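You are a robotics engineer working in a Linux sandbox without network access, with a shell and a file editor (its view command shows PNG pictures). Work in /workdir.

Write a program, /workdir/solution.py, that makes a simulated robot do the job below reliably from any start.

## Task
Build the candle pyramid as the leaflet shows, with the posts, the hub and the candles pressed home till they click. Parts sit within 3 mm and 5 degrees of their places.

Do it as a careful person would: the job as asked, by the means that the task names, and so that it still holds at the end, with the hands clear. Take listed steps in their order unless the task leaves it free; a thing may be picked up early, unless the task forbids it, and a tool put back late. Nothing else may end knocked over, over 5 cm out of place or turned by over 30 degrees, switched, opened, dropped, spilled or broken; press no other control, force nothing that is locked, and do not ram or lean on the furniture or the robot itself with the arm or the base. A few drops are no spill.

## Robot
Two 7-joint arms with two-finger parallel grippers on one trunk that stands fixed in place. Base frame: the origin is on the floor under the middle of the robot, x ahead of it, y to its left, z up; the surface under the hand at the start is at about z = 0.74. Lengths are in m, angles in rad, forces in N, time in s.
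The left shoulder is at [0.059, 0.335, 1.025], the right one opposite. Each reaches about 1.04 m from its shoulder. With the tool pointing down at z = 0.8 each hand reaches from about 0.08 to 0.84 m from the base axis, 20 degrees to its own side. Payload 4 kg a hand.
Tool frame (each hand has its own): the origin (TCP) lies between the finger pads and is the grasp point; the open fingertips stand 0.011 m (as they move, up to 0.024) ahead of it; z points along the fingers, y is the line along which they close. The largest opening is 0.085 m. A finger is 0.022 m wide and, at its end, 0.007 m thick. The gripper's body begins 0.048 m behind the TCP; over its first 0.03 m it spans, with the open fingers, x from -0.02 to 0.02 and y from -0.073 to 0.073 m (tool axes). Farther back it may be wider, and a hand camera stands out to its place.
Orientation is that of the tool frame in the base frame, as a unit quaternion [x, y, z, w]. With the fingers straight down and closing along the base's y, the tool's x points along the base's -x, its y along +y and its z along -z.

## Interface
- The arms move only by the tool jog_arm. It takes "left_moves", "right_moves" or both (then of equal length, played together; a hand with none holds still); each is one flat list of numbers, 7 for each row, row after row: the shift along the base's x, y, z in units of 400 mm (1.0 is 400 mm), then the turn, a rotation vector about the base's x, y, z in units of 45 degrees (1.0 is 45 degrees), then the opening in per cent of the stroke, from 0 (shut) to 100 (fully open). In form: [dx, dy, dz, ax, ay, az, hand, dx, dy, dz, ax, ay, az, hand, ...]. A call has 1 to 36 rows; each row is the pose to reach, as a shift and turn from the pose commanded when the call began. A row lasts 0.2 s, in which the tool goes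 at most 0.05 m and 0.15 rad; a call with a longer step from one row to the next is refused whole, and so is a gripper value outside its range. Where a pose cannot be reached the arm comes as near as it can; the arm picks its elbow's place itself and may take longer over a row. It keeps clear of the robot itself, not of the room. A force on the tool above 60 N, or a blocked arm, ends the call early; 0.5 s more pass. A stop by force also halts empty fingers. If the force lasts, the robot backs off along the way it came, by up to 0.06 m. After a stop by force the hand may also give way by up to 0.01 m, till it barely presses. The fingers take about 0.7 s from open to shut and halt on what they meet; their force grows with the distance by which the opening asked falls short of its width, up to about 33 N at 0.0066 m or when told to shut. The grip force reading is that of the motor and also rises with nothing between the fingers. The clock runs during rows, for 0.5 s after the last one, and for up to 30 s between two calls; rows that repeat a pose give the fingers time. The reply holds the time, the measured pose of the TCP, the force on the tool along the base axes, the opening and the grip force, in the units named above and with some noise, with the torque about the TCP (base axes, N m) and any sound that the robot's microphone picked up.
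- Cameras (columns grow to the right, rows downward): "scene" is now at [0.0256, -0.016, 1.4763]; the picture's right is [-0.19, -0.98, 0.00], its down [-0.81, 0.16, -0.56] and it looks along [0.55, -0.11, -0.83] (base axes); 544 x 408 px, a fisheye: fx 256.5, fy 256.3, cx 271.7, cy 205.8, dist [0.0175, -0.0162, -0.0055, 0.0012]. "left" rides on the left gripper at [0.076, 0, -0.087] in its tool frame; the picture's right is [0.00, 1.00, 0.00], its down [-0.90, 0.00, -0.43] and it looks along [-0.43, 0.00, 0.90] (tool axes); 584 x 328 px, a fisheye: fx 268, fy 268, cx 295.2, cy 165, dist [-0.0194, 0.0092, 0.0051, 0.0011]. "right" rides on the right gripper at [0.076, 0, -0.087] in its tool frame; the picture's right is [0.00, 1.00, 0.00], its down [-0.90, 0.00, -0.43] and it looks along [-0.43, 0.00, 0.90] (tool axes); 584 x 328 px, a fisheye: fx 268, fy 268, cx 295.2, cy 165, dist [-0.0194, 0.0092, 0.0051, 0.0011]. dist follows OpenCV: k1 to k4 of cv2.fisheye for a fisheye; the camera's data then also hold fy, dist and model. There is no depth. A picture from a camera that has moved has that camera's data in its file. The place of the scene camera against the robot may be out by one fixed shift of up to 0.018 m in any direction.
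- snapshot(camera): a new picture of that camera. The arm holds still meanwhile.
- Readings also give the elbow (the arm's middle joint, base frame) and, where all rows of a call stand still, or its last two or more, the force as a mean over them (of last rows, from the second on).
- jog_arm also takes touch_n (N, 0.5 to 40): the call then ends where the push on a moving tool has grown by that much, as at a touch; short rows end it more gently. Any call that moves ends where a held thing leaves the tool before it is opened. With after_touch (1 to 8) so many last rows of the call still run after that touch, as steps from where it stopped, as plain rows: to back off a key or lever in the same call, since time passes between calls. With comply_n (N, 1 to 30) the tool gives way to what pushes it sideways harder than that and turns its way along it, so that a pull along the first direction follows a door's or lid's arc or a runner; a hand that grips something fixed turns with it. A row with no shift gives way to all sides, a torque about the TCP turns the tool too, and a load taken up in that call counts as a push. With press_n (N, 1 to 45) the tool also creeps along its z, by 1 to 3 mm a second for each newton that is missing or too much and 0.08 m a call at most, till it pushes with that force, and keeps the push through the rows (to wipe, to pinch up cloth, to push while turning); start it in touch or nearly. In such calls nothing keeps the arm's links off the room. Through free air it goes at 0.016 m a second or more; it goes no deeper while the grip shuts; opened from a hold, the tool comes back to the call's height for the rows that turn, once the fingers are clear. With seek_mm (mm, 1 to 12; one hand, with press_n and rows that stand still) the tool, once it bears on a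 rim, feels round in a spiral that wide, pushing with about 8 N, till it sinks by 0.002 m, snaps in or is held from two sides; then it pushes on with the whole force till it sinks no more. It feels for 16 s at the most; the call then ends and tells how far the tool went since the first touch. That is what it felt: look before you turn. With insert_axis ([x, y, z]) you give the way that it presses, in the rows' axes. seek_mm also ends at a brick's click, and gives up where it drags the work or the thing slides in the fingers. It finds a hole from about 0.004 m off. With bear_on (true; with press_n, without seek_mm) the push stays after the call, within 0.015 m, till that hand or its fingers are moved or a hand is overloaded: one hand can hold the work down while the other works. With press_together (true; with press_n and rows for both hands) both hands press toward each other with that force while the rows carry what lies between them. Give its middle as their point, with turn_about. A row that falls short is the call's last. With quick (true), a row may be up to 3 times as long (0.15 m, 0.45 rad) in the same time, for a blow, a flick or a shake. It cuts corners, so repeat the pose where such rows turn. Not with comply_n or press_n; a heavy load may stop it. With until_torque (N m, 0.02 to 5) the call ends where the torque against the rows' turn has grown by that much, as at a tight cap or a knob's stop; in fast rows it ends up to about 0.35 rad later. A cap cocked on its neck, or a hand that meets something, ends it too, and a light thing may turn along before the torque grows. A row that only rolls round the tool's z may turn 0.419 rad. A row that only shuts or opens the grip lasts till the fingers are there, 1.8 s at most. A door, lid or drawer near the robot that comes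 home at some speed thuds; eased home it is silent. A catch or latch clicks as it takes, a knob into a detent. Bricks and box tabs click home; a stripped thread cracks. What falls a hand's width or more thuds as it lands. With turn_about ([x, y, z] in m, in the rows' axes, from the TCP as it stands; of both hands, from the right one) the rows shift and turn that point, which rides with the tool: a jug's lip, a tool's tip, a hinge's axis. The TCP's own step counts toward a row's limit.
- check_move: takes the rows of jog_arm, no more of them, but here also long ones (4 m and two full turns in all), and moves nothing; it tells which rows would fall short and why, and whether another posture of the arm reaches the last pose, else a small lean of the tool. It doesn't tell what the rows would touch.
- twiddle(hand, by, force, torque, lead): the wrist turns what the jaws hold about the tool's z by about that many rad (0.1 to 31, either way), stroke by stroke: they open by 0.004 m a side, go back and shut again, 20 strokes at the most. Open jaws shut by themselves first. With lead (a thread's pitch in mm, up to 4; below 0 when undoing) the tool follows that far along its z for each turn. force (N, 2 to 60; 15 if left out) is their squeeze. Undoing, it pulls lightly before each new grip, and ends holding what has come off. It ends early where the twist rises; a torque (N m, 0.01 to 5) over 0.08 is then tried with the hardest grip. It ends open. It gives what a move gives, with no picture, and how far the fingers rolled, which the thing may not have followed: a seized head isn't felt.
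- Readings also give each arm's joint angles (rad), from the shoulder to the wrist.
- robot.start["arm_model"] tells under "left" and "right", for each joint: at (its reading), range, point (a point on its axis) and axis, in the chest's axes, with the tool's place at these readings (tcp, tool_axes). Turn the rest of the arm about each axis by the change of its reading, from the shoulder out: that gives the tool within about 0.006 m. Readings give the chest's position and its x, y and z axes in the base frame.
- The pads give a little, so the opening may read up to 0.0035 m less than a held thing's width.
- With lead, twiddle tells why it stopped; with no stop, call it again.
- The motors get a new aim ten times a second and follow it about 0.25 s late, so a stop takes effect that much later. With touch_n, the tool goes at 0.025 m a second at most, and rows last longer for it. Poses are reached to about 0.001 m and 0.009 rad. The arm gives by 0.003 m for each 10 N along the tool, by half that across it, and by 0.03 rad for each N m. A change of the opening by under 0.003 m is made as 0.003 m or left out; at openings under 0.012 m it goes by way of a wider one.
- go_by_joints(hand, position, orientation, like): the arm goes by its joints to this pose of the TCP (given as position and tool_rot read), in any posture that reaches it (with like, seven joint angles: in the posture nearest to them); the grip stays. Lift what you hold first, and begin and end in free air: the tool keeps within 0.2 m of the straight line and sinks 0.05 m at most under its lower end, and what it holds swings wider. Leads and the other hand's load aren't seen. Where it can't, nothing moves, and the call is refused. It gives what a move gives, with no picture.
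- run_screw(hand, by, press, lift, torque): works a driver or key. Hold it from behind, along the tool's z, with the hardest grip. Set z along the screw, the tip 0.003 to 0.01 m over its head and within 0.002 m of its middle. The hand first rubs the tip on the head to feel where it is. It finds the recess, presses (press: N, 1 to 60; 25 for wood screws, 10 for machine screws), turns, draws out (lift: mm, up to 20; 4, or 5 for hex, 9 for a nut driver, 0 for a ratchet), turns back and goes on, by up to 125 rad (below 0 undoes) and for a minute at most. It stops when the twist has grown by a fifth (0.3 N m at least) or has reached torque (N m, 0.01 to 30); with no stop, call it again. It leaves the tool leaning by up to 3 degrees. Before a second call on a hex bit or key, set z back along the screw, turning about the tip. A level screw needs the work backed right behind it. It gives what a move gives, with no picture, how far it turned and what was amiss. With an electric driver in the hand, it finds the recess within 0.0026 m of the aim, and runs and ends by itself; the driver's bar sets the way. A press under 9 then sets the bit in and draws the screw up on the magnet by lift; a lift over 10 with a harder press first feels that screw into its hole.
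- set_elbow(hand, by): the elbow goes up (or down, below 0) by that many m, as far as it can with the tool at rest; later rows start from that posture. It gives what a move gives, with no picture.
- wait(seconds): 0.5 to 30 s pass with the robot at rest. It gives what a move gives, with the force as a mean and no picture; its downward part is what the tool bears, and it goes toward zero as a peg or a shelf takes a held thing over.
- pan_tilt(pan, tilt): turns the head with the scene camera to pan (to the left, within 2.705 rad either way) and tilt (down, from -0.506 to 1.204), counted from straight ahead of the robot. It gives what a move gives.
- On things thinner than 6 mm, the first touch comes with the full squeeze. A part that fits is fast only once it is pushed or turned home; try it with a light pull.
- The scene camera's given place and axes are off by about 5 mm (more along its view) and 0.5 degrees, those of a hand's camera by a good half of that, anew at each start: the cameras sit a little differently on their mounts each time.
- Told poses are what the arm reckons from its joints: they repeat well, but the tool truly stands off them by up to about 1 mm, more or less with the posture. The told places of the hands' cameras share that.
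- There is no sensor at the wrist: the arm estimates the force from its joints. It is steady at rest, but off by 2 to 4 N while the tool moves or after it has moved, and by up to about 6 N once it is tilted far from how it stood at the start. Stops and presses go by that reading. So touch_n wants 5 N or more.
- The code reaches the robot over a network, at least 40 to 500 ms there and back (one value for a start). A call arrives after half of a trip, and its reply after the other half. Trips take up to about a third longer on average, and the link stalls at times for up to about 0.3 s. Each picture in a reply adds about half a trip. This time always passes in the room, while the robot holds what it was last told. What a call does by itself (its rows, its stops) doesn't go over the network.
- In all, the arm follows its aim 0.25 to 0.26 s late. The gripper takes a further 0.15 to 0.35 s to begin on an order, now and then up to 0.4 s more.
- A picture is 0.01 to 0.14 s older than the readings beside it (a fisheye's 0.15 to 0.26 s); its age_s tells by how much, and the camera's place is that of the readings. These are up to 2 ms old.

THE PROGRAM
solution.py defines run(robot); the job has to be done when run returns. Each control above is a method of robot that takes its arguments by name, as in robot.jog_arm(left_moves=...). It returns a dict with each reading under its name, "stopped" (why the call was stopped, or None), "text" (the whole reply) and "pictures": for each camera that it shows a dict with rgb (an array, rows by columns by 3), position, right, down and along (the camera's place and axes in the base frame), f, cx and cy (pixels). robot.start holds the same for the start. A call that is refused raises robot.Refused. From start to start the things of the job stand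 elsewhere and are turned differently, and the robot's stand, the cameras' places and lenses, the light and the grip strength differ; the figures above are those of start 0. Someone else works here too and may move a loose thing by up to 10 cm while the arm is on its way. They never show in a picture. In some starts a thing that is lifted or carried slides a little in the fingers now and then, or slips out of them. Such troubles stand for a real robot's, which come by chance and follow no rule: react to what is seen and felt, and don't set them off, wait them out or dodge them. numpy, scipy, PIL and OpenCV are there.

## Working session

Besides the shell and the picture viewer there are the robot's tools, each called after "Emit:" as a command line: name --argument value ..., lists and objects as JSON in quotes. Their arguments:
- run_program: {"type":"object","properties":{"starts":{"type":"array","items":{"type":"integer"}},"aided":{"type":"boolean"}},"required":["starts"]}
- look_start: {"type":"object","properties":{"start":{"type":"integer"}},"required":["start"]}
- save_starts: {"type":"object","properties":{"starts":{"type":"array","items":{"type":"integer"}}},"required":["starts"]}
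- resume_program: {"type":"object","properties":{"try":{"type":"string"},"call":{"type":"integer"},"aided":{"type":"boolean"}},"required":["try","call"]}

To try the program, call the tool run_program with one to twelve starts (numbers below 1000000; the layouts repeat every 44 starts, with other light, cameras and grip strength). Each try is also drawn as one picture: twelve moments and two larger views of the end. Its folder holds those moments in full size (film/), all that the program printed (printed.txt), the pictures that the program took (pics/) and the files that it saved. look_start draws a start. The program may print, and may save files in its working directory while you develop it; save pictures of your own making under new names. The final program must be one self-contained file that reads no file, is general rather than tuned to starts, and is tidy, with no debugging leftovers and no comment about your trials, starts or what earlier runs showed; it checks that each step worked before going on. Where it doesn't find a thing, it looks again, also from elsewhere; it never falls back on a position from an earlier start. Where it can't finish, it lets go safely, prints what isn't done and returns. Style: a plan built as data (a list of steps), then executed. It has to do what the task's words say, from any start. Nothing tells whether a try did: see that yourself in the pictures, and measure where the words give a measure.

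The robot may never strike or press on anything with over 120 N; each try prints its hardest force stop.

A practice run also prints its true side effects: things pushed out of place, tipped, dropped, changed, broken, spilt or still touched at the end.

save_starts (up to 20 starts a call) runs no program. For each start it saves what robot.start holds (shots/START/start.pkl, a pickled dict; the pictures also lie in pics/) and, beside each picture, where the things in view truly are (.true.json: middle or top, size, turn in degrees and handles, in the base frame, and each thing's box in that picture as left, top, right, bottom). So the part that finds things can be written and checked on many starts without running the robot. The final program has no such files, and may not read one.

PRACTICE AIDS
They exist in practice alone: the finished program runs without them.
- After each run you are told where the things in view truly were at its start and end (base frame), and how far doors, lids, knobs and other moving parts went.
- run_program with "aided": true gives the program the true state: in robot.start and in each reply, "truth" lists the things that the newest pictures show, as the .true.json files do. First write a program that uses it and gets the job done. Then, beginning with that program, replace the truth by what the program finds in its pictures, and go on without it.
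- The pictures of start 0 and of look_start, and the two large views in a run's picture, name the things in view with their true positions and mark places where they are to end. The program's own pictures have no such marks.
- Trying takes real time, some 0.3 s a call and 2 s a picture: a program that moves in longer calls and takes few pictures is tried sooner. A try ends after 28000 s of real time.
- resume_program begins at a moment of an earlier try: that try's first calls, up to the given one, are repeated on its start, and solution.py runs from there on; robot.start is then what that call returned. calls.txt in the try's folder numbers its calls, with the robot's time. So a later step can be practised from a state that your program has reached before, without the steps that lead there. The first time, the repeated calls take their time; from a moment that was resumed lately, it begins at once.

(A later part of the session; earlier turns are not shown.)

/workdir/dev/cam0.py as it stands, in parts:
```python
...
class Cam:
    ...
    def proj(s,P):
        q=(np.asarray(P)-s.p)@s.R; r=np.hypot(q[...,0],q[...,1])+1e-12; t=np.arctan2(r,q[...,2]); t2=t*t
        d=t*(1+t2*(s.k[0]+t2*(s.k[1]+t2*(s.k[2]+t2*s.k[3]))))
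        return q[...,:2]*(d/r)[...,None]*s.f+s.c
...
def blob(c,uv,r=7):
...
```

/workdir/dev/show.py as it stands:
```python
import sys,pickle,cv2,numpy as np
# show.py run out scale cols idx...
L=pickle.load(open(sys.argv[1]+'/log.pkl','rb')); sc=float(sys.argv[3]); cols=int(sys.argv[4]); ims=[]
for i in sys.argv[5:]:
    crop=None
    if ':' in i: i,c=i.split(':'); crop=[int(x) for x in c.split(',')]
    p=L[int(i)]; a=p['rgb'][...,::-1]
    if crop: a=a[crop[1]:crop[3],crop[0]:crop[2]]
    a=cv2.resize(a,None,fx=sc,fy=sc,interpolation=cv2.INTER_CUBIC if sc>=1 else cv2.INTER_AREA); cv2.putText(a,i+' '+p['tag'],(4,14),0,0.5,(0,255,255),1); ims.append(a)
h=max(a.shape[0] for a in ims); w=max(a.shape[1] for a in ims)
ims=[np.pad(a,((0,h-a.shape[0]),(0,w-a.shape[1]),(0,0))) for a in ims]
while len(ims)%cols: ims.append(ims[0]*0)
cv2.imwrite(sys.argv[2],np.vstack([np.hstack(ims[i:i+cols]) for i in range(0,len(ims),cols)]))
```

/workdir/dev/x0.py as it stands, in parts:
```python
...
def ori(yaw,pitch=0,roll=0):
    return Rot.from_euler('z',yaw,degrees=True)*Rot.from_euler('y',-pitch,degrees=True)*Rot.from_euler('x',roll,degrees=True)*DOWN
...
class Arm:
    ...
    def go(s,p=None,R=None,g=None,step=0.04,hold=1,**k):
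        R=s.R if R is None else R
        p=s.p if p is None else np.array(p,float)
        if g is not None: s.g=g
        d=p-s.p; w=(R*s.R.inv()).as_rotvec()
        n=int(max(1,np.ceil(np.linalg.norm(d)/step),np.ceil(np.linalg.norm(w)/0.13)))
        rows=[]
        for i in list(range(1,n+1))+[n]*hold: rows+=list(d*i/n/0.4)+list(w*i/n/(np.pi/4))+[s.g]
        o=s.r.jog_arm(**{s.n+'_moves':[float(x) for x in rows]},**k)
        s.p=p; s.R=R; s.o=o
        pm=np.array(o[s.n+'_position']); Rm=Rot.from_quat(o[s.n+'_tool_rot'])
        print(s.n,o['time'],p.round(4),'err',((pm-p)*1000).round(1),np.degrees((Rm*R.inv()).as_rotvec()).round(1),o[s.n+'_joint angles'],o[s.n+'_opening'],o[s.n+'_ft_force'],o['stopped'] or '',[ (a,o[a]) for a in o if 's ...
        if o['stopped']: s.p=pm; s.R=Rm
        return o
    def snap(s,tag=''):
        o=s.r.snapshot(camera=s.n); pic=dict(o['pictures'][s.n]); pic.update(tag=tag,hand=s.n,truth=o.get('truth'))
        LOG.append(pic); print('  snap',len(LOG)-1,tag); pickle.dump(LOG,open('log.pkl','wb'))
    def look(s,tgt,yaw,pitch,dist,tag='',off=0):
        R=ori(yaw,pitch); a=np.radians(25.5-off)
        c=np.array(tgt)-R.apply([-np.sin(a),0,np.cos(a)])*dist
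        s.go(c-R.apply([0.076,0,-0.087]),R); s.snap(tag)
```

View /workdir/v/a.png

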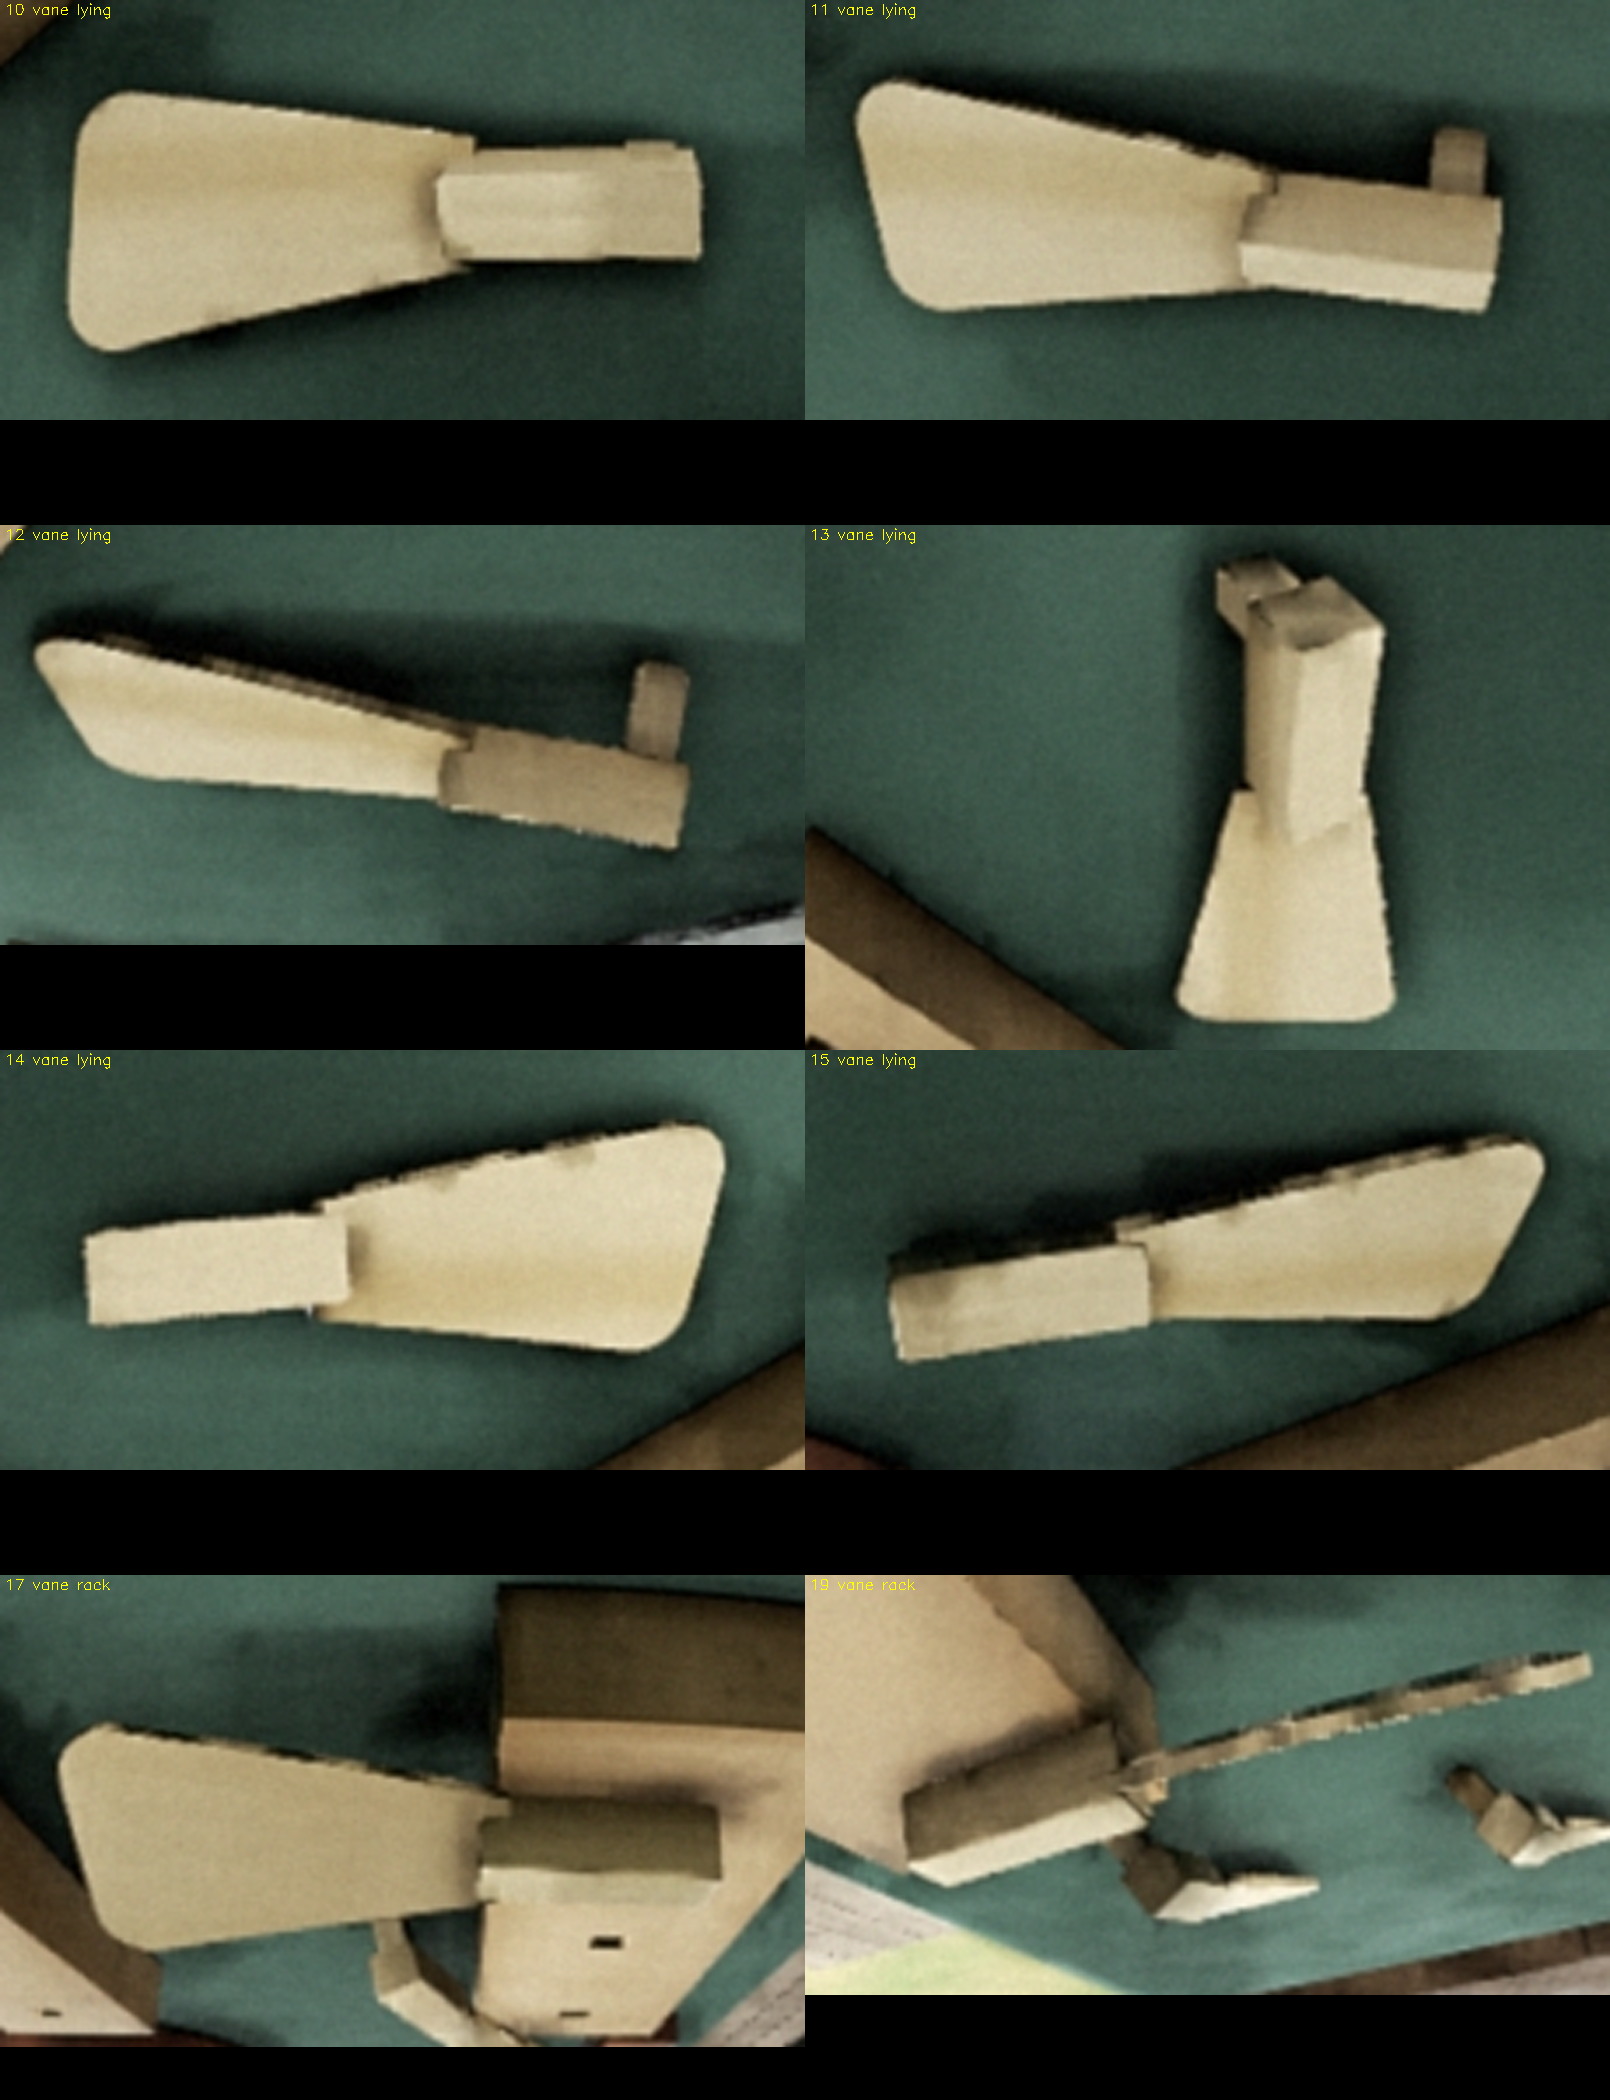

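```bash
cd /workdir/dev; python3 show.py ../runs/006_start0 ../v/a.png 3 3 23:150,0,350,170 25:190,0,390,170 27:250,10,450,180 31:190,0,390,170 39:230,0,430,170 37:170,0,370,170 43:190,0,390,170 49:190,0,390,170 51:230,0,430,170 55:170,0,370,170 57:170,0,370,170 59:210,0,410,170
```

```text
(no output)
```

View /workdir/v/a.png

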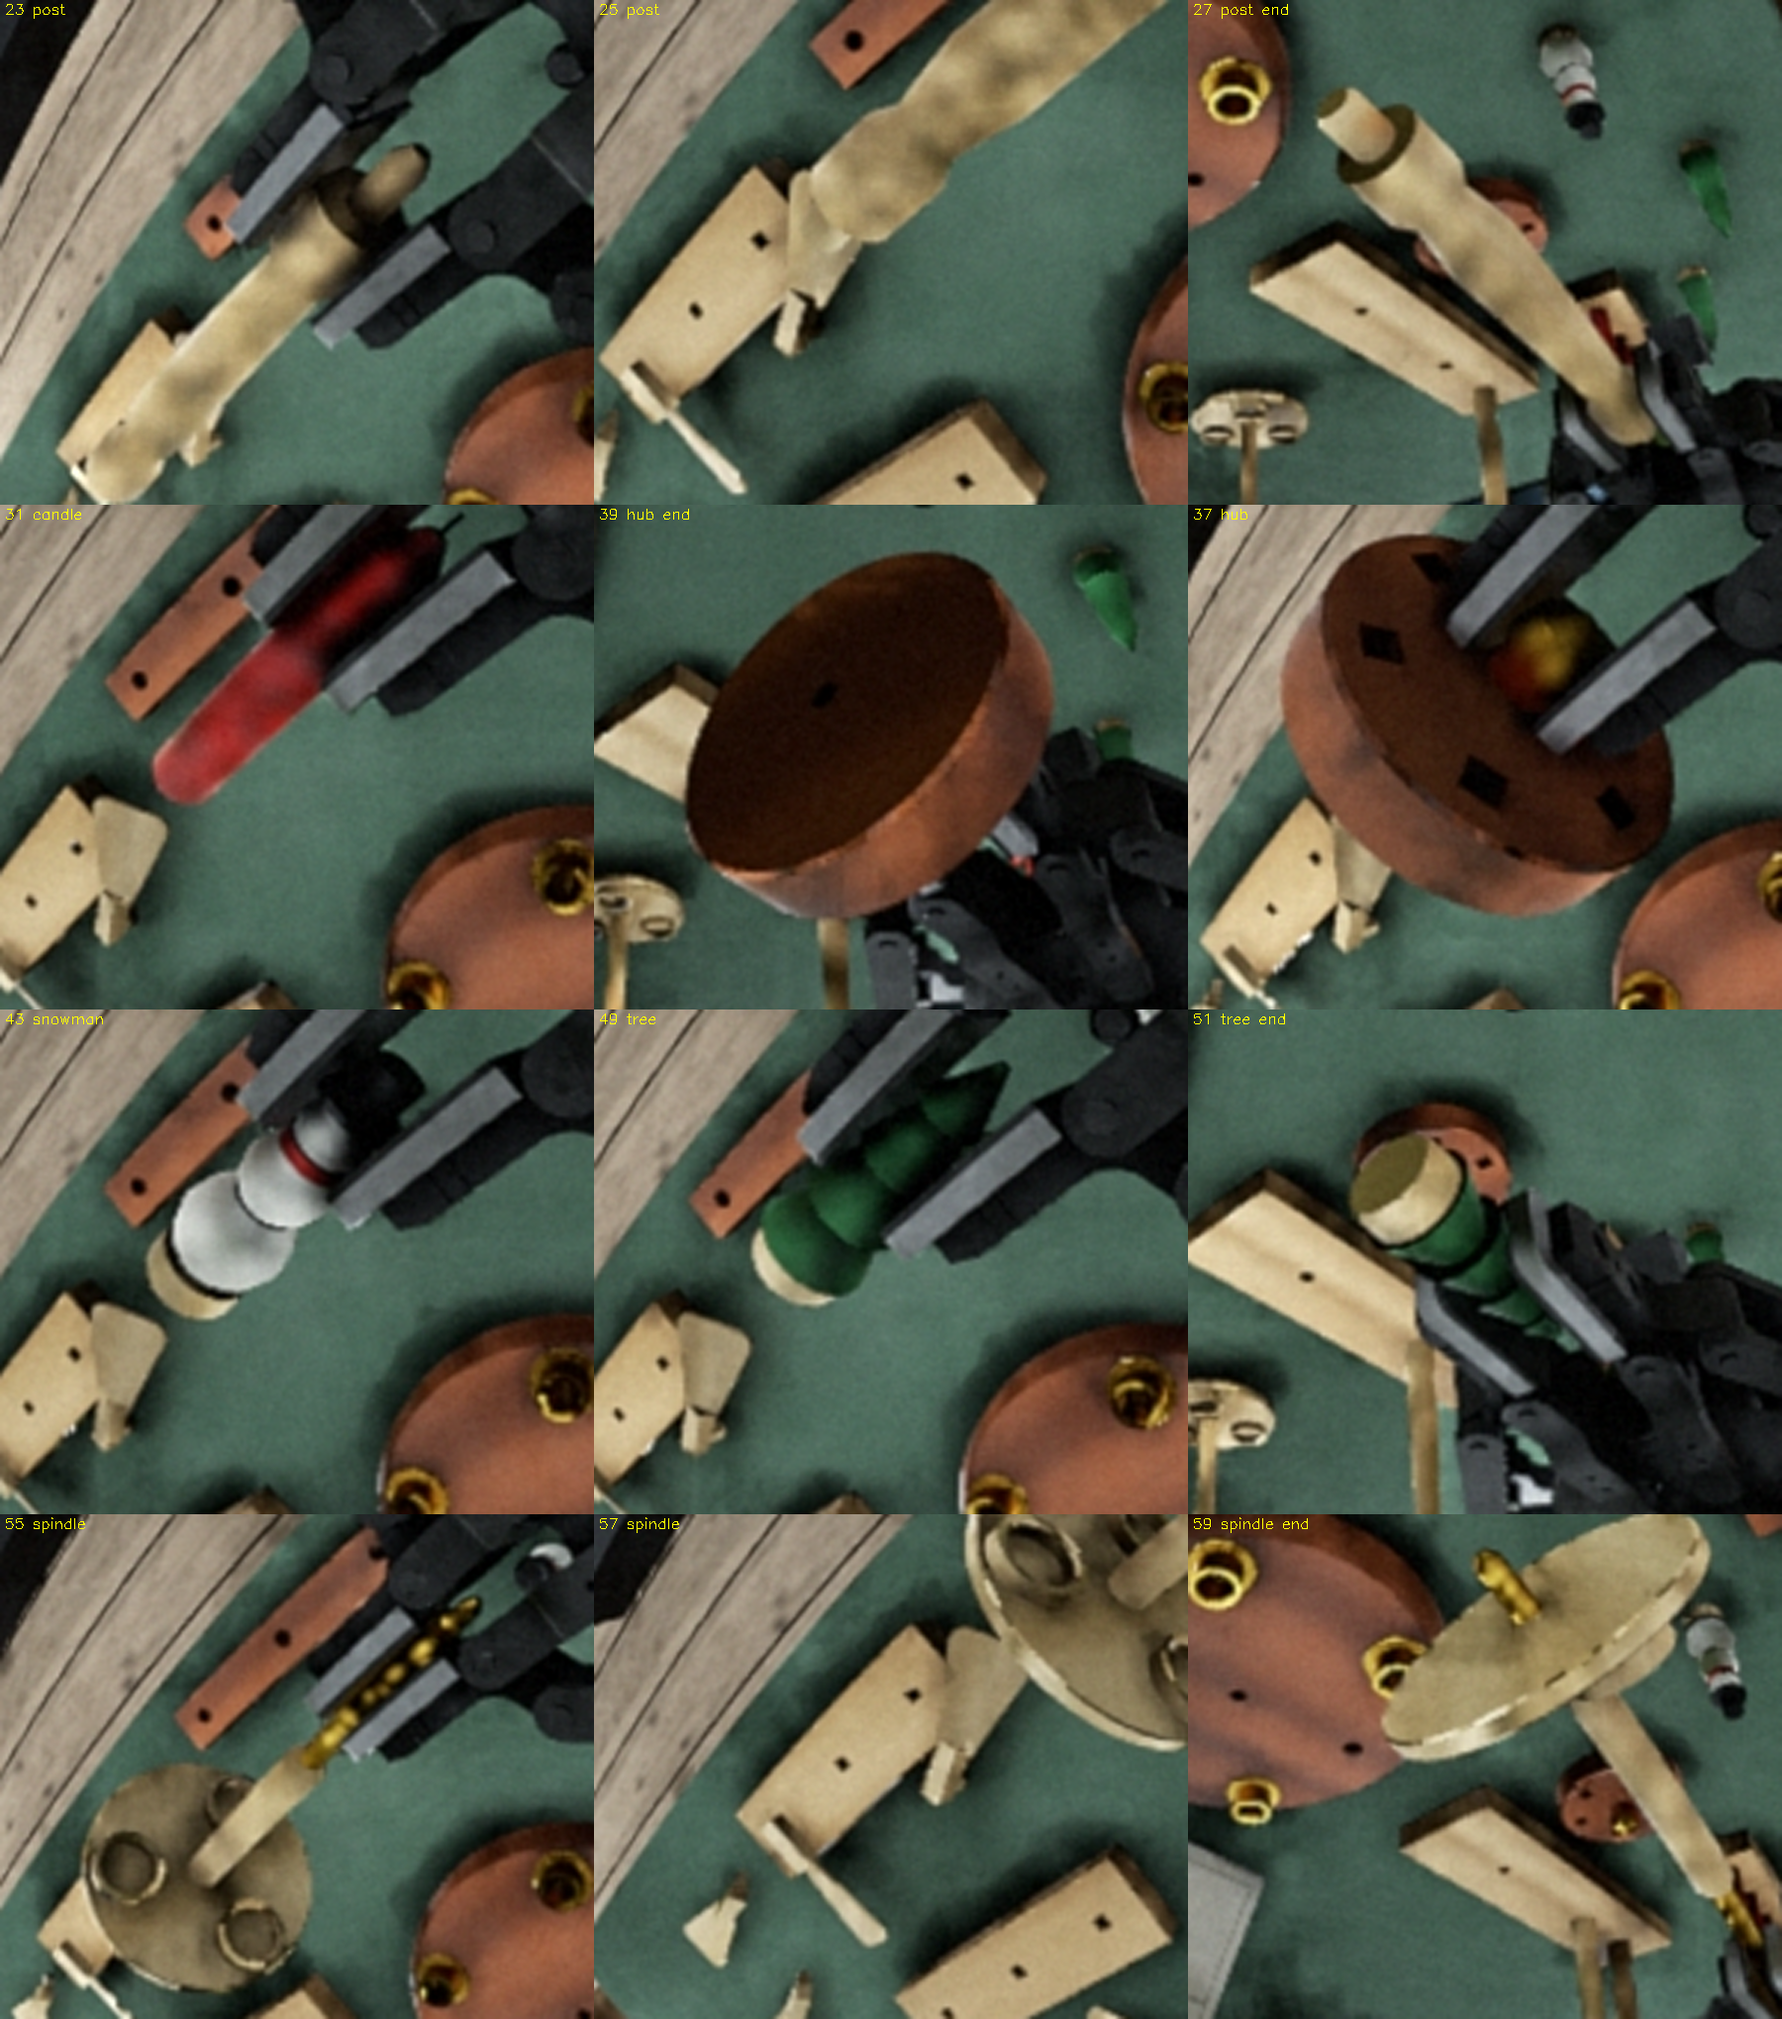

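```bash
cd /workdir/dev; python3 - <<'E'
import pickle,numpy as np
from scipy.spatial.transform import Rotation as Rot
np.set_printoptions(suppress=True,linewidth=200)
for s in range(0,8):
    st=pickle.load(open(f'../shots/{s}/start.pkl','rb'))
    for h in ('left','right'):
        R=Rot.from_quat(st[h+'_tool_rot']).as_matrix(); p=np.array(st[h+'_position']); c=st['pictures'][h]
        Rc=np.array([c['right'],c['down'],c['along']]).T
        a=np.radians(25.5); M=np.array([[0,1,0],[-np.cos(a),0,-np.sin(a)],[-np.sin(a),0,np.cos(a)]]).T
        print(s,h,(R.T@(c['position']-p)*1000).round(1),np.degrees(Rot.from_matrix(R.T@Rc@M.T).as_rotvec()).round(2),c['f'],c['cx'],c['cy'],c['dist'],st[h+'_joint angles'])
E
grep -v snap ../runs/006_start0/printed.txt | grep left | sed -n '3,5p;19,21p;35,37p;51,53p;67,69p;83,85p' | cut -c1-170
```

```text
0 left [ 75.7  -0.5 -85.4] [-0.06 -0.08 -0.05] 268.0 295.2 165.0 [-0.0194  0.0092  0.0051  0.0011] [-0.239, 0.372, -0.625, 1.48, 0.218, 1.363, 2.742]
0 right [ 74.6   0.2 -87.1] [-0.03 -0.03 -0.01] 268.0 295.2 165.0 [-0.0194  0.0092  0.0051  0.0011] [-0.206, 0.543, -0.878, 1.356, 0.414, 1.431, 2.485]
1 left [ 75.2  -0.4 -85.3] [0.06 0.06 0.04] 268.0 295.2 165.0 [-0.0194  0.0092  0.0051  0.0011] [0.291, 0.408, 0.689, 1.628, -0.274, 1.204, -2.684]
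1 right [ 74.7   0.2 -87.4] [0.08 0.08 0.02] 268.0 295.2 165.0 [-0.0194  0.0092  0.0051  0.0011] [0.105, 0.571, -0.541, 1.279, 0.29, 1.367, 2.508]
2 left [ 75.3  -0.4 -85.2] [ 0.06 -0.04 -0.11] 268.0 295.2 165.0 [-0.0194  0.0092  0.0051  0.0011] [0.559, 0.668, 1.206, 1.443, -0.621, 1.45, -2.494]
2 right [ 74.4  -0.1 -87.3] [ 0.05 -0.02 -0.06] 268.0 295.2 165.0 [-0.0194  0.0092  0.0051  0.0011] [0.253, 0.616, -0.424, 1.183, 0.244, 1.391, 2.491]
3 left [ 75.5  -0.7 -85.5] [ 0.2   0.1  -0.02] 268.0 295.2 165.0 [-0.0194  0.0092  0.0051  0.0011] [2.396, -0.771, 1.398, 1.492, 0.773, 1.747, 2.246]
3 right [ 74.7  -0.1 -87.1] [0.13 0.14 0.01] 268.0 295.2 165.0 [-0.0194  0.0092  0.0051  0.0011] [0.094, 0.6, -0.59, 1.292, 0.328, 1.344, 2.468]
4 left [ 75.3  -0.6 -85.3] [-0.03 -0.03  0.03] 268.0 295.2 165.0 [-0.0194  0.0092  0.0051  0.0011] [0.51, 0.459, 0.887, 1.497, -0.36, 1.356, -2.738]
4 right [ 74.8   0.2 -87.3] [ 0.03 -0.04  0.06] 268.0 295.2 165.0 [-0.0194  0.0092  0.0051  0.0011] [0.675, 0.316, -0.108, 1.515, 0.035, 1.312, 2.354]
5 left [ 75.3  -0.3 -85.5] [-0.    0.08  0.1 ] 268.0 295.2 165.0 [-0.0194  0.0092  0.0051  0.0011] [-0.082, 0.265, -0.641, 1.492, 0.159, 1.436, 2.578]
5 right [ 74.9   0.  -87.5] [-0.04  0.1   0.09] 268.0 295.2 165.0 [-0.0194  0.0092  0.0051  0.0011] [-0.389, 0.567, -1.094, 1.408, 0.499, 1.463, 2.449]
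6 left [ 75.2  -0.6 -85.9] [-0.04  0.06 -0.08] 268.0 295.2 165.0 [-0.0194  0.0092  0.0051  0.0011] [0.476, 0.469, 1.166, 1.477, -0.431, 1.475, -2.452]
6 right [ 74.7  -0.3 -87.3] [-0.04 -0.02 -0.08] 268.0 295.2 165.0 [-0.0194  0.0092  0.0051  0.0011] [0.677, 0.318, -0.108, 1.51, 0.035, 1.316, 2.353]
7 left [ 75.3  -0.3 -85.4] [-0.04  0.09  0.03] 268.0 295.2 165.0 [-0.0194  0.0092  0.0051  0.0011] [-0.236, 0.555, -0.904, 1.401, 0.436, 1.389, 2.471]
7 right [ 74.7   0.  -87.3] [-0.09  0.08 -0.04] 268.0 295.2 165.0 [-0.0194  0.0092  0.0051  0.0011] [-0.506, 0.527, -1.173, 1.412, 0.483, 1.515, 2.501]
left 71.4 [0.61  0.215 0.895] err [0.1 0.1 0.1] [-0.1  0.2 -0.2] [0.091, 0.74, -0.211, 1.283, 0.154, 1.138, 1.262] 0.0199 [-1.2, 0.2, 1.6]  []
left 73.5 [0.61  0.215 1.005] err [-0.2 -0.1  0.6] [-0.1  0.2 -0.3] [0.093, 0.656, -0.227, 1.072, 0.136, 1.431, 1.281] 0.0199 [1.4, -0.4, -1.7]  []
left 77.0 [0.42 0.1  1.05] err [0.2 0.1 0.4] [ 0.   0.3 -0.2] [0.576, 0.293, 0.017, 1.496, -0.007, 1.358, -0.553] 0.0199 [1.4, 1.0, 0.6]  []
left 140.3 [0.42 0.1  1.05] err [-0.2 -0.5  0.1] [ 0.1 -0.1  0. ] [0.471, 0.295, -0.133, 1.496, 0.042, 1.353, -0.606] 0.0141 [0.6, 0.1, 0.1]  []
left 143.7 [0.42 0.   1.  ] err [-0.5  0.3 -0.2] [-0.2 -0.3 -0.2] [0.312, 0.316, -0.04, 1.897, -0.888, 0.874, -1.34] 0.0141 [0.9, -2.2, 1.1]  []
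left 145.9 [0.42 0.   0.93] err [ 0.1 -0.2  0.4] [-0.1 -0.2  0.2] [-0.298, 1.038, -0.494, 2.126, -1.518, 1.065, -0.049] 0.0141 [0.5, -0.9, 1.0]  []
left 209.5 [0.42 0.   0.93] err [-0.3  0.8  0.4] [-0.1 -0.1  0.3] [-0.208, 0.998, -0.361, 2.131, -1.553, 1.185, -0.045] 0.0177 [-0.9, -2.1, 0.6]  []
left 240.4 [0.42 0.   1.  ] err [-0.3 -0.4  0.1] [0.1 0.1 0. ] [0.393, 0.314, 0.058, 1.895, -0.913, 0.901, -1.33] 0.0177 [0.2, -0.7, -1.3]  []
left 243.8 [0.42 0.1  1.05] err [ 0.1 -0.2  0.5] [-0.2  0.3 -0.1] [0.525, 0.293, -0.051, 1.494, 0.009, 1.356, -0.574] 0.0177 [-0.7, -0.1, -1.6]  []
left 306.1 [0.42 0.1  1.05] err [ 0.4 -0.2  0.2] [0.  0.1 0. ] [0.524, 0.293, -0.054, 1.497, 0.014, 1.353, -0.579] 0.0167 [-1.1, -0.6, 0.1]  []
left 309.5 [0.412 0.009 1.   ] err [-0.4 -0.2 -0.5] [ 0.2 -0.1  0. ] [0.489, 0.469, -0.393, 1.438, 0.185, 1.271, 0.672] 0.0167 [0.4, 1.7, -0.5]  []
left 311.3 [0.412 0.009 0.835] err [-0.2 -0.2 -0.5] [ 0.2 -0.1  0.1] [0.525, 0.67, -0.332, 1.693, 0.283, 0.827, 0.585] 0.0167 [0.7, 0.3, 0.0]  []
left 373.9 [0.382 0.122 0.82 ] err [ 0.1 -0.1 -0.1] [ 0.2 -0.2  0.2] [0.339, 0.546, -0.325, 2.025, 0.3, 0.614, 0.702] 0.0167 [0.7, 1.1, 0.1]  []
left 375.9 [0.382  0.122  0.7905] err [0.2 0.1 0.1] [ 0.2 -0.2  0.2] [0.368, 0.609, -0.286, 2.049, 0.337, 0.527, 0.668] 0.0167 [0.2, 0.4, 2.7]  []
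left 377.5 [0.382  0.122  0.7905] err [0.2 0.1 0.2] [ 0.2 -0.2  0.2] [0.368, 0.609, -0.286, 2.049, 0.339, 0.527, 0.668] 0.0511 [0.3, 0.6, 2.7]  []
left 443.9 [0.772  0.177  0.9155] err [-0.1 -0.4  0.3] [ 0.2 -0.1  0.2] [0.155, 1.04, -0.463, 0.677, 0.607, 1.316, 2.229] 0.0517 [0.0, -1.1, 1.1]  []
left 445.2 [0.772 0.177 0.995] err [-0.3 -0.5  0.2] [ 0.1 -0.2  0.1] [0.201, 1.03, -0.459, 0.424, 0.588, 1.543, 2.33] 0.0517 [-0.9, 1.1, 0.3]  []
```

```bash
cd /workdir/dev; python3 - <<'E'
s=open('x0.py').read()
s=s.replace("if o['stopped']: s.p=pm; s.R=Rm","""if o['stopped'] or np.linalg.norm(pm-p)>0.004 or (Rm*R.inv()).magnitude()>0.03:
            s.p=pm; s.R=Rm; print('RESYNC',[l for l in o['text'].split(chr(10)) if not l.startswith(('left_','right_','chest','head','time'))])""")
open('x0.py','w').write(s)
E
cat > e3.py <<'E'
def run(robot):
    R=Arm(robot,'right'); L=Arm(robot,'left')
    R.go((0.45,-0.3,1.0),ori(0))
    def show(name,p,yaw,pitch,g0,lens):
        p=np.array(p); up=np.array([p[0],p[1],max(p[2]+0.08,0.97)])
        L.go(up,ori(yaw,pitch),g=g0); L.go(p,step=0.02); L.go(g=0,hold=0); L.go(up+[0,0,0.03],step=0.02)
        L.go((0.42,0.1,1.05),ori(180,0)); L.go((0.42,0.05,1.0),ori(270,40)); L.go((0.42,0.05,0.93),ori(270,90-pitch*0))
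        for l in lens:
            R.look((0.42,0.05-l,0.93),0,-12,0.14,name,off=13)
        R.go((0.45,-0.3,1.05),ori(0))
        L.go((0.42,0.0,1.0),ori(270,40));L.go((0.42,0.1,1.05),ori(180,0))
        L.go(up+[0,0,0.03],ori(yaw,pitch)); L.go(p+[0,0,0.03]); L.go(p+[0,0,0.0005],step=0.005); L.go(g=g0); L.go(up)
    show('post',(0.61,0.215,0.895),90,0,60,[0.015,0.07,0.13])
    show('candle',(0.498,0.35,0.812),90,0,50,[0.035])
    show('hub',(0.513,0.103,0.782),90,0,50,[0.035])
    show('snowman',(0.412,0.009,0.805),90,0,60,[0.04])
    show('tree',(0.382,0.122,0.79),90,0,60,[0.03])
    show('spindle',(0.772,0.177,0.915),25,15,60,[0.015,0.09,0.155])
    L.go((0.45,0.3,1.05),ori(90))
    R.look((0.351,-0.116,0.752),-10,-15,0.15,'beam',off=10)
    R.go((0.42,-0.116,0.9),ori(-90)); R.go((0.42,-0.116,0.9),ori(-180))
    R.look((0.351,-0.116,0.752),-180,0,0.15,'beam',off=10)
    R.go((0.5,-0.116,0.9),ori(-90));R.go((0.5,-0.116,0.9),ori(-10))
    R.look((0.55,-0.05,0.77),0,50,0.12,'cup',off=10)
    R.look((0.55,-0.05,0.77),0,-15,0.13,'cup',off=10)
    R.look((0.513,0.103,0.76),0,-15,0.13,'hub top',off=10)
    # the racked vane, shown to the left camera
    R.go((0.394,-0.40,0.9),ori(0),g=40); R.go((0.394,-0.40,0.786),step=0.02); R.snap('vane before'); R.go(g=0,hold=0); R.snap('vane gripped'); R.go((0.394,-0.40,0.9)); R.snap('vane held')
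    R.go((0.45,-0.1,0.9)); 
    L.go((0.45,0.2,1.0),ori(180)); L.go((0.45,0.2,1.0),ori(270))
    L.look((0.47,-0.1,0.875),270,60,0.15,'vane side',off=10)
    L.go((0.45,0.2,1.0),ori(180))
    L.look((0.45,-0.1,0.97),270,75,0.25,'gripper side',off=10)
    R.go(R=ori(-90)); L.snap('gripper back'); R.go(g=0);
    L.look((0.45,-0.11,0.875),270,60,0.15,'vane end',off=10)
    L.go((0.45,0.2,1.0),ori(270)); R.go(R=ori(0)); R.go((0.394,-0.40,0.9)); R.go((0.394,-0.40,0.80)); R.go((0.394,-0.40,0.7865),step=0.004); R.go(g=40); R.go((0.394,-0.40,0.9))
    R.go((0.45,-0.1,0.9),ori(-90),g=100);L.look((0.45,-0.1,0.97),270,75,0.25,'gripper open',off=10)
E
cat x0.py e3.py > ../solution.py
```

```text
(no output)
```

Emit:
run_program --starts '[0]' --aided true

```text
start 0: the program ran to its end; ended at 324 s after 156 calls; force stops 0; side effects: none; picture: runs/007_start0/film.png
truly, at the start (base frame, m): pyramid base middle [0.598, -0.113, 0.759], turned -82.0 degrees; stage spindle middle [0.772, 0.177, 0.841], turned -163.0 degrees; snowman middle [0.412, 0.009, 0.771], turned -18.0 degrees; fir tree middle [0.424, 0.243, 0.77], turned 26.0 degrees; fir tree middle [0.382, 0.122, 0.77], turned -101.0 degrees; cross beam middle [0.351, -0.116, 0.746], turned 88.0 degrees; wooden vane middle [0.411, -0.267, 0.759], turned 114.0 degrees; wooden vane middle [0.391, -0.516, 0.747], turned -86.0 degrees; wooden vane middle [0.423, -0.4, 0.764], turned 0.0 degrees; wooden vane middle [0.48, -0.531, 0.747], turned -70.0 degrees; wooden vane middle [0.618, -0.307, 0.747], turned -131.0 degrees; wooden vane middle [0.683, -0.462, 0.747], turned -140.0 degrees; turned post middle [0.61, 0.27, 0.827], turned -90.0 degrees; turned post middle [0.61, 0.215, 0.827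], turned -90.0 degrees; vane hub middle [0.513, 0.103, 0.758], turned 173.0 degrees; red candle middle [0.498, 0.35, 0.781], turned -94.0 degrees
truly, at the end (base frame, m): pyramid base middle [0.598, -0.113, 0.759], turned -82.0 degrees; stage spindle middle [0.772, 0.175, 0.841], turned -163.0 degrees; snowman middle [0.412, 0.009, 0.772], turned -18.0 degrees; fir tree middle [0.424, 0.243, 0.77], turned 26.0 degrees; fir tree middle [0.382, 0.122, 0.77], turned -101.0 degrees; cross beam middle [0.351, -0.116, 0.746], turned 88.0 degrees; wooden vane middle [0.41, -0.266, 0.759], turned 113.0 degrees; wooden vane middle [0.391, -0.516, 0.747], turned -86.0 degrees; wooden vane middle [0.424, -0.4, 0.763], turned 0.0 degrees; wooden vane middle [0.48, -0.531, 0.747], turned -70.0 degrees; wooden vane middle [0.618, -0.307, 0.747], turned -131.0 degrees; wooden vane middle [0.683, -0.462, 0.747], turned -140.0 degrees; turned post middle [0.61, 0.27, 0.827], turned -90.0 degrees; vane hub middle [0.513, 0.103, 0.758], turned 172.0 degrees; red candle middle [0.498, 0.351, 0.781], turned -94.0 degrees; red candle middle [0.496, 0.306, 0.781], turned -94.0 degrees
C ["left joints allow a turn about the tool's z of: [5.934, -2.269]"]
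  snap 18 vane side
left 293.5 [0.45 0.2  1.  ] err [ -0.9 -10.5   6. ] [-0.3  0.6  0. ] [0.312, 0.297, -0.03, 1.639, -0.002, 1.215, -0.34] 0.0511 [1.1, -1.7, 1.8]  []
RESYNC ["left joints allow a turn about the tool's z of: [4.538, -2.967]"]
left 297.2 [0.45   0.0463 1.0187] err [ 0.9  0.8 -0.6] [-0.   0.   0.2] [-0.098, 0.602, -0.075, 2.032, -1.389, 1.323, -0.531] 0.0511 [-0.7, -3.2, 1.5]  []
  snap 19 gripper side
right 300.7 [ 0.45 -0.1   0.9 ] err [ 0.   0.1 -0.2] [-0.2 -0.   0.2] [0.18, 0.559, -0.531, 1.695, 0.332, 0.979, 0.74] 0.012 [1.3, 1.5, 0.7]  []
  snap 20 gripper back
right 301.8 [ 0.45 -0.1   0.9 ] err [ 0.   0.  -0.4] [-0.2 -0.   0.2] [0.18, 0.56, -0.531, 1.695, 0.332, 0.979, 0.742] 0.012 [1.3, 1.5, 1.2]  []
left 303.3 [ 0.45   -0.0781  0.9349] err [3.4 6.8 0.9] [-0.7 -0.2  0.7] [0.239, 0.656, -0.119, 1.967, -1.552, 0.899, -0.604] 0.0532 [-0.7, 14.4, 3.1]  []
RESYNC ["left joints allow a turn about the tool's z of: [3.665, -2.443]"]
  snap 21 vane end
left 306.0 [0.45 0.2  1.  ] err [-2.6 -7.3 -0.9] [ 0.6  0.8 -0.2] [0.6, 0.305, 0.342, 1.665, -0.098, 1.208, -1.803] 0.0511 [-0.5, -0.2, 0.5]  []
RESYNC ["left joints allow a turn about the tool's z of: [6.109, -1.396]"]
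right 309.4 [ 0.45 -0.1   0.9 ] err [-0.1  0.   0.1] [ 0.1 -0.1 -0.2] [-0.047, 0.689, -0.935, 1.689, 0.618, 1.084, 2.056] 0.012 [1.6, 0.3, -0.5]  []
right 311.9 [ 0.394 -0.4    0.9  ] err [-0.4 -0.3 -0.2] [ 0.  -0.1 -0.2] [-1.026, 0.541, -1.143, 2.04, 0.613, 0.951, 2.695] 0.012 [0.0, 2.8, 0.1]  []
right 313.3 [ 0.394 -0.4    0.8  ] err [-0.3  0.4  0.2] [ 0.1 -0.1 -0.2] [-0.822, 0.703, -0.874, 2.164, 0.894, 0.689, 2.456] 0.012 [0.7, 0.8, 0.6]  []
right 314.9 [ 0.394  -0.4     0.7865] err [-0.4  0.3  0.2] [ 0.1 -0.1 -0.2] [-0.794, 0.73, -0.833, 2.175, 0.939, 0.654, 2.419] 0.012 [1.7, 1.1, 1.7]  []
right 316.4 [ 0.394  -0.4     0.7865] err [-0.3  0.2  0.3] [ 0.1 -0.1 -0.2] [-0.794, 0.728, -0.834, 2.175, 0.939, 0.654, 2.419] 0.034 [1.6, 1.1, 1.7]  []
right 317.8 [ 0.394 -0.4    0.9  ] err [-0.7  0.3  0. ] [ 0.  -0.1 -0.2] [-1.025, 0.539, -1.141, 2.042, 0.609, 0.949, 2.697] 0.034 [1.3, 0.8, -1.5]  []
right 321.2 [ 0.45 -0.1   0.9 ] err [-0.2  0.3 -0.2] [-0.1  0.1 -0.3] [0.152, 0.571, -0.576, 1.693, 0.36, 0.99, 0.71] 0.0851 [1.0, -0.5, 0.2]  []
left 324.2 [0.45   0.0463 1.0187] err [-0.8  0.7 -0.6] [-0.1  0.   0.1] [0.01, 0.597, 0.077, 2.04, -1.419, 1.405, -0.513] 0.0511 [0.1, -2.4, 1.5]  []
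  snap 22 gripper open
```

```bash
cd /workdir/dev; grep -E "snap|RESYNC" ../runs/007_start0/printed.txt | tr '\n' ';' | cut -c1-900; echo; cat > t2.py <<'E'
from cam0 import *
np.set_printoptions(suppress=True,linewidth=200)
L=pickle.load(open('../runs/006_start0/log.pkl','rb'))
a=np.radians(-82); ax=np.array([np.cos(a),np.sin(a),0]); B=np.array([0.598,-0.113,0.763])
P0=np.array([B-0.07*ax,B,B+0.07*ax])
pics=L[:10]; obs=[]
for i,p in enumerate(pics):
    c=Cam(p,np.array([-.0026,-.0012,0,0,0,0]))
    for j,P in enumerate(P0):
        uv=blob(c,c.proj(P),11)
        if uv is not None: obs.append((i,j,uv))
def res(x):
    cs=[Cam(p,x[:6]) for p in pics]; P=x[6:].reshape(-1,3)
    return np.concatenate([cs[i].proj(P[j])-uv for i,j,uv in obs]+[x[:3]/0.003*0.2,x[3:6]/0.005*0.2])
r=least_squares(res,np.r_[np.zeros(6),P0.ravel()],loss='soft_l1',f_scale=0.3)
print(len(obs),(r.x[:6]*1000).round(2)); print(r.x[6:].reshape(-1,3).round(4)); print(r.fun[:-6].reshape(-1,2).round(2).T)
print(np.sqrt(np.diag(np.linalg.inv(r.jac.T@r.jac)))[:9]*200)
np.save('calR.npy',r.x[:6])
E
python3 t2.py
```

```text
  snap 0 post;  snap 1 post;  snap 2 post;  snap 3 candle;  snap 4 hub;  snap 5 snowman;  snap 6 tree;  snap 7 spindle;  snap 8 spindle;  snap 9 spindle;  snap 10 beam;  snap 11 beam;  snap 12 cup;  snap 13 cup;  snap 14 hub top;  snap 15 vane before;  snap 16 vane gripped;  snap 17 vane held;RESYNC ["left joints allow a turn about the tool's z of: [5.934, -2.269]"];  snap 18 vane side;RESYNC ["left joints allow a turn about the tool's z of: [4.538, -2.967]"];  snap 19 gripper side;  snap 20 gripper back;RESYNC ["left joints allow a turn about the tool's z of: [3.665, -2.443]"];  snap 21 vane end;RESYNC ["left joints allow a turn about the tool's z of: [6.109, -1.396]"];  snap 22 gripper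 open;

30 [-2.64 -2.72  0.05 -0.35 -2.16  6.46]
[[ 0.5886 -0.0454  0.764 ]
 [ 0.5975 -0.1129  0.7635]
 [ 0.6062 -0.1804  0.7635]]
[[ -0.06  -0.04  -0.11   0.2    0.1    0.01   0.18   0.2   -0.18  -0.12  -0.04   3.19  -0.47  -0.23   0.     0.1    0.32   0.13   0.04   0.35   0.59   0.11   0.06   0.09  -3.12  -0.15   0.05  -1.11
   -0.54  -0.41]
 [  0.07  -0.05  -0.02  -0.16  -0.35  -0.42   0.33   0.06   0.28   0.16  -0.08 -12.26  -0.12  -0.12  -0.14   0.26   0.36   0.27   0.07  -0.27  -0.13   0.52   0.21   0.33 -13.01   0.14   0.06 -14.64
    0.06   0.07]]
[0.22143202 0.31001388 0.91280573 1.05325446 1.17808322 3.37860124 0.25223092 0.30236031 0.22470905]
```

```bash
cd /workdir/dev; sed -i "s/loss='soft_l1'/loss='cauchy'/" t2.py; python3 t2.py | head -4; cat > rect.py <<'E'
from cam0 import *
def rect(c,o,eu,ev,ur,vr,s=10,gamma=0.7):
    u=np.arange(ur[0],ur[1],1/s); v=np.arange(vr[0],vr[1],1/s); U,V=np.meshgrid(u,v)
    uv=c.proj(np.array(o)+(U[...,None]*np.array(eu)+V[...,None]*np.array(ev))/1000).astype(np.float32)
    im=cv2.remap(np.ascontiguousarray(c.rgb[...,::-1]),uv[...,0],uv[...,1],cv2.INTER_CUBIC)
    im=(255*(im/255.)**gamma).astype(np.uint8); ov=im.copy()
    for x in range(int(np.ceil(ur[0]/5))*5,int(ur[1]),5):
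        X=int(round((x-ur[0])*s)); cv2.line(ov,(X,0),(X,im.shape[0]),(255,255,0),1)
        if x%10==0: cv2.putText(im,str(x),(X+2,12),0,0.42,(255,255,255),1); cv2.putText(ov,str(x),(X+2,12),0,0.42,(255,255,255),1)
    for y in range(int(np.ceil(vr[0]/5))*5,int(vr[1]),5):
        Y=int(round((y-vr[0])*s)); cv2.line(ov,(0,Y),(im.shape[1],Y),(255,255,0),1)
        if y%10==0: cv2.putText(im,str(y),(2,Y-2),0,0.42,(255,255,255),1); cv2.putText(ov,str(y),(2,Y-2),0,0.42,(255,255,255),1)
    return cv2.addWeighted(im,0.7,ov,0.3,0)
def stack(rows,out):
    R=[]
    for r in rows:
        h=max(a.shape[0] for a in r); R.append(np.hstack([np.pad(a,((0,h-a.shape[0]+3),(0,3),(0,0))) for a in r]))
    w=max(a.shape[1] for a in R); cv2.imwrite(out,np.vstack([np.pad(a,((0,0),(0,w-a.shape[1]),(0,0))) for a in R]))
E
cat > t3.py <<'E'
from rect import *
L=pickle.load(open('../runs/007_start0/log.pkl','rb')); cal=np.load('calR.npy'); C=[Cam(p,cal) for p in L]
T=np.array([0.42,0.05,0.93]); ey=np.array([0,1,0]); ex=np.array([1,0,0])
def r(i,foot,ur,vr=(-15,15),s=10,e=ey): return rect(C[i],T-e*foot,e,ex,ur,vr,s)
e=np.array([0,np.cos(np.radians(15)),np.sin(np.radians(15))])
stack([[r(2,0.150,(-5,50)),r(1,0.150,(50,115)),r(0,0.150,(115,170))],
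 [r(3,0.068,(-5,80)),r(5,0.065,(-5,70))],
 [r(6,0.050,(-5,70),(-18,18)),r(4,0.042,(-5,42),(-42,42))]],'../v/a.png')
for sg in (1,-1):
    e=np.array([0,np.cos(np.radians(15)),sg*np.sin(np.radians(15))])
    stack([[r(9,0.175,(-5,70),(-50,50),8,e),r(8,0.175,(70,140),(-15,15),8,e),r(7,0.175,(140,210),(-15,15),8,e)]],f'../v/b{sg}.png')
E
python3 t3.py
```

```text
30 [-2.73 -3.17  0.16 -1.92 -1.58  5.29]
[[ 0.5886 -0.0455  0.7635]
 [ 0.5976 -0.1129  0.7633]
 [ 0.6064 -0.1804  0.7632]]
```

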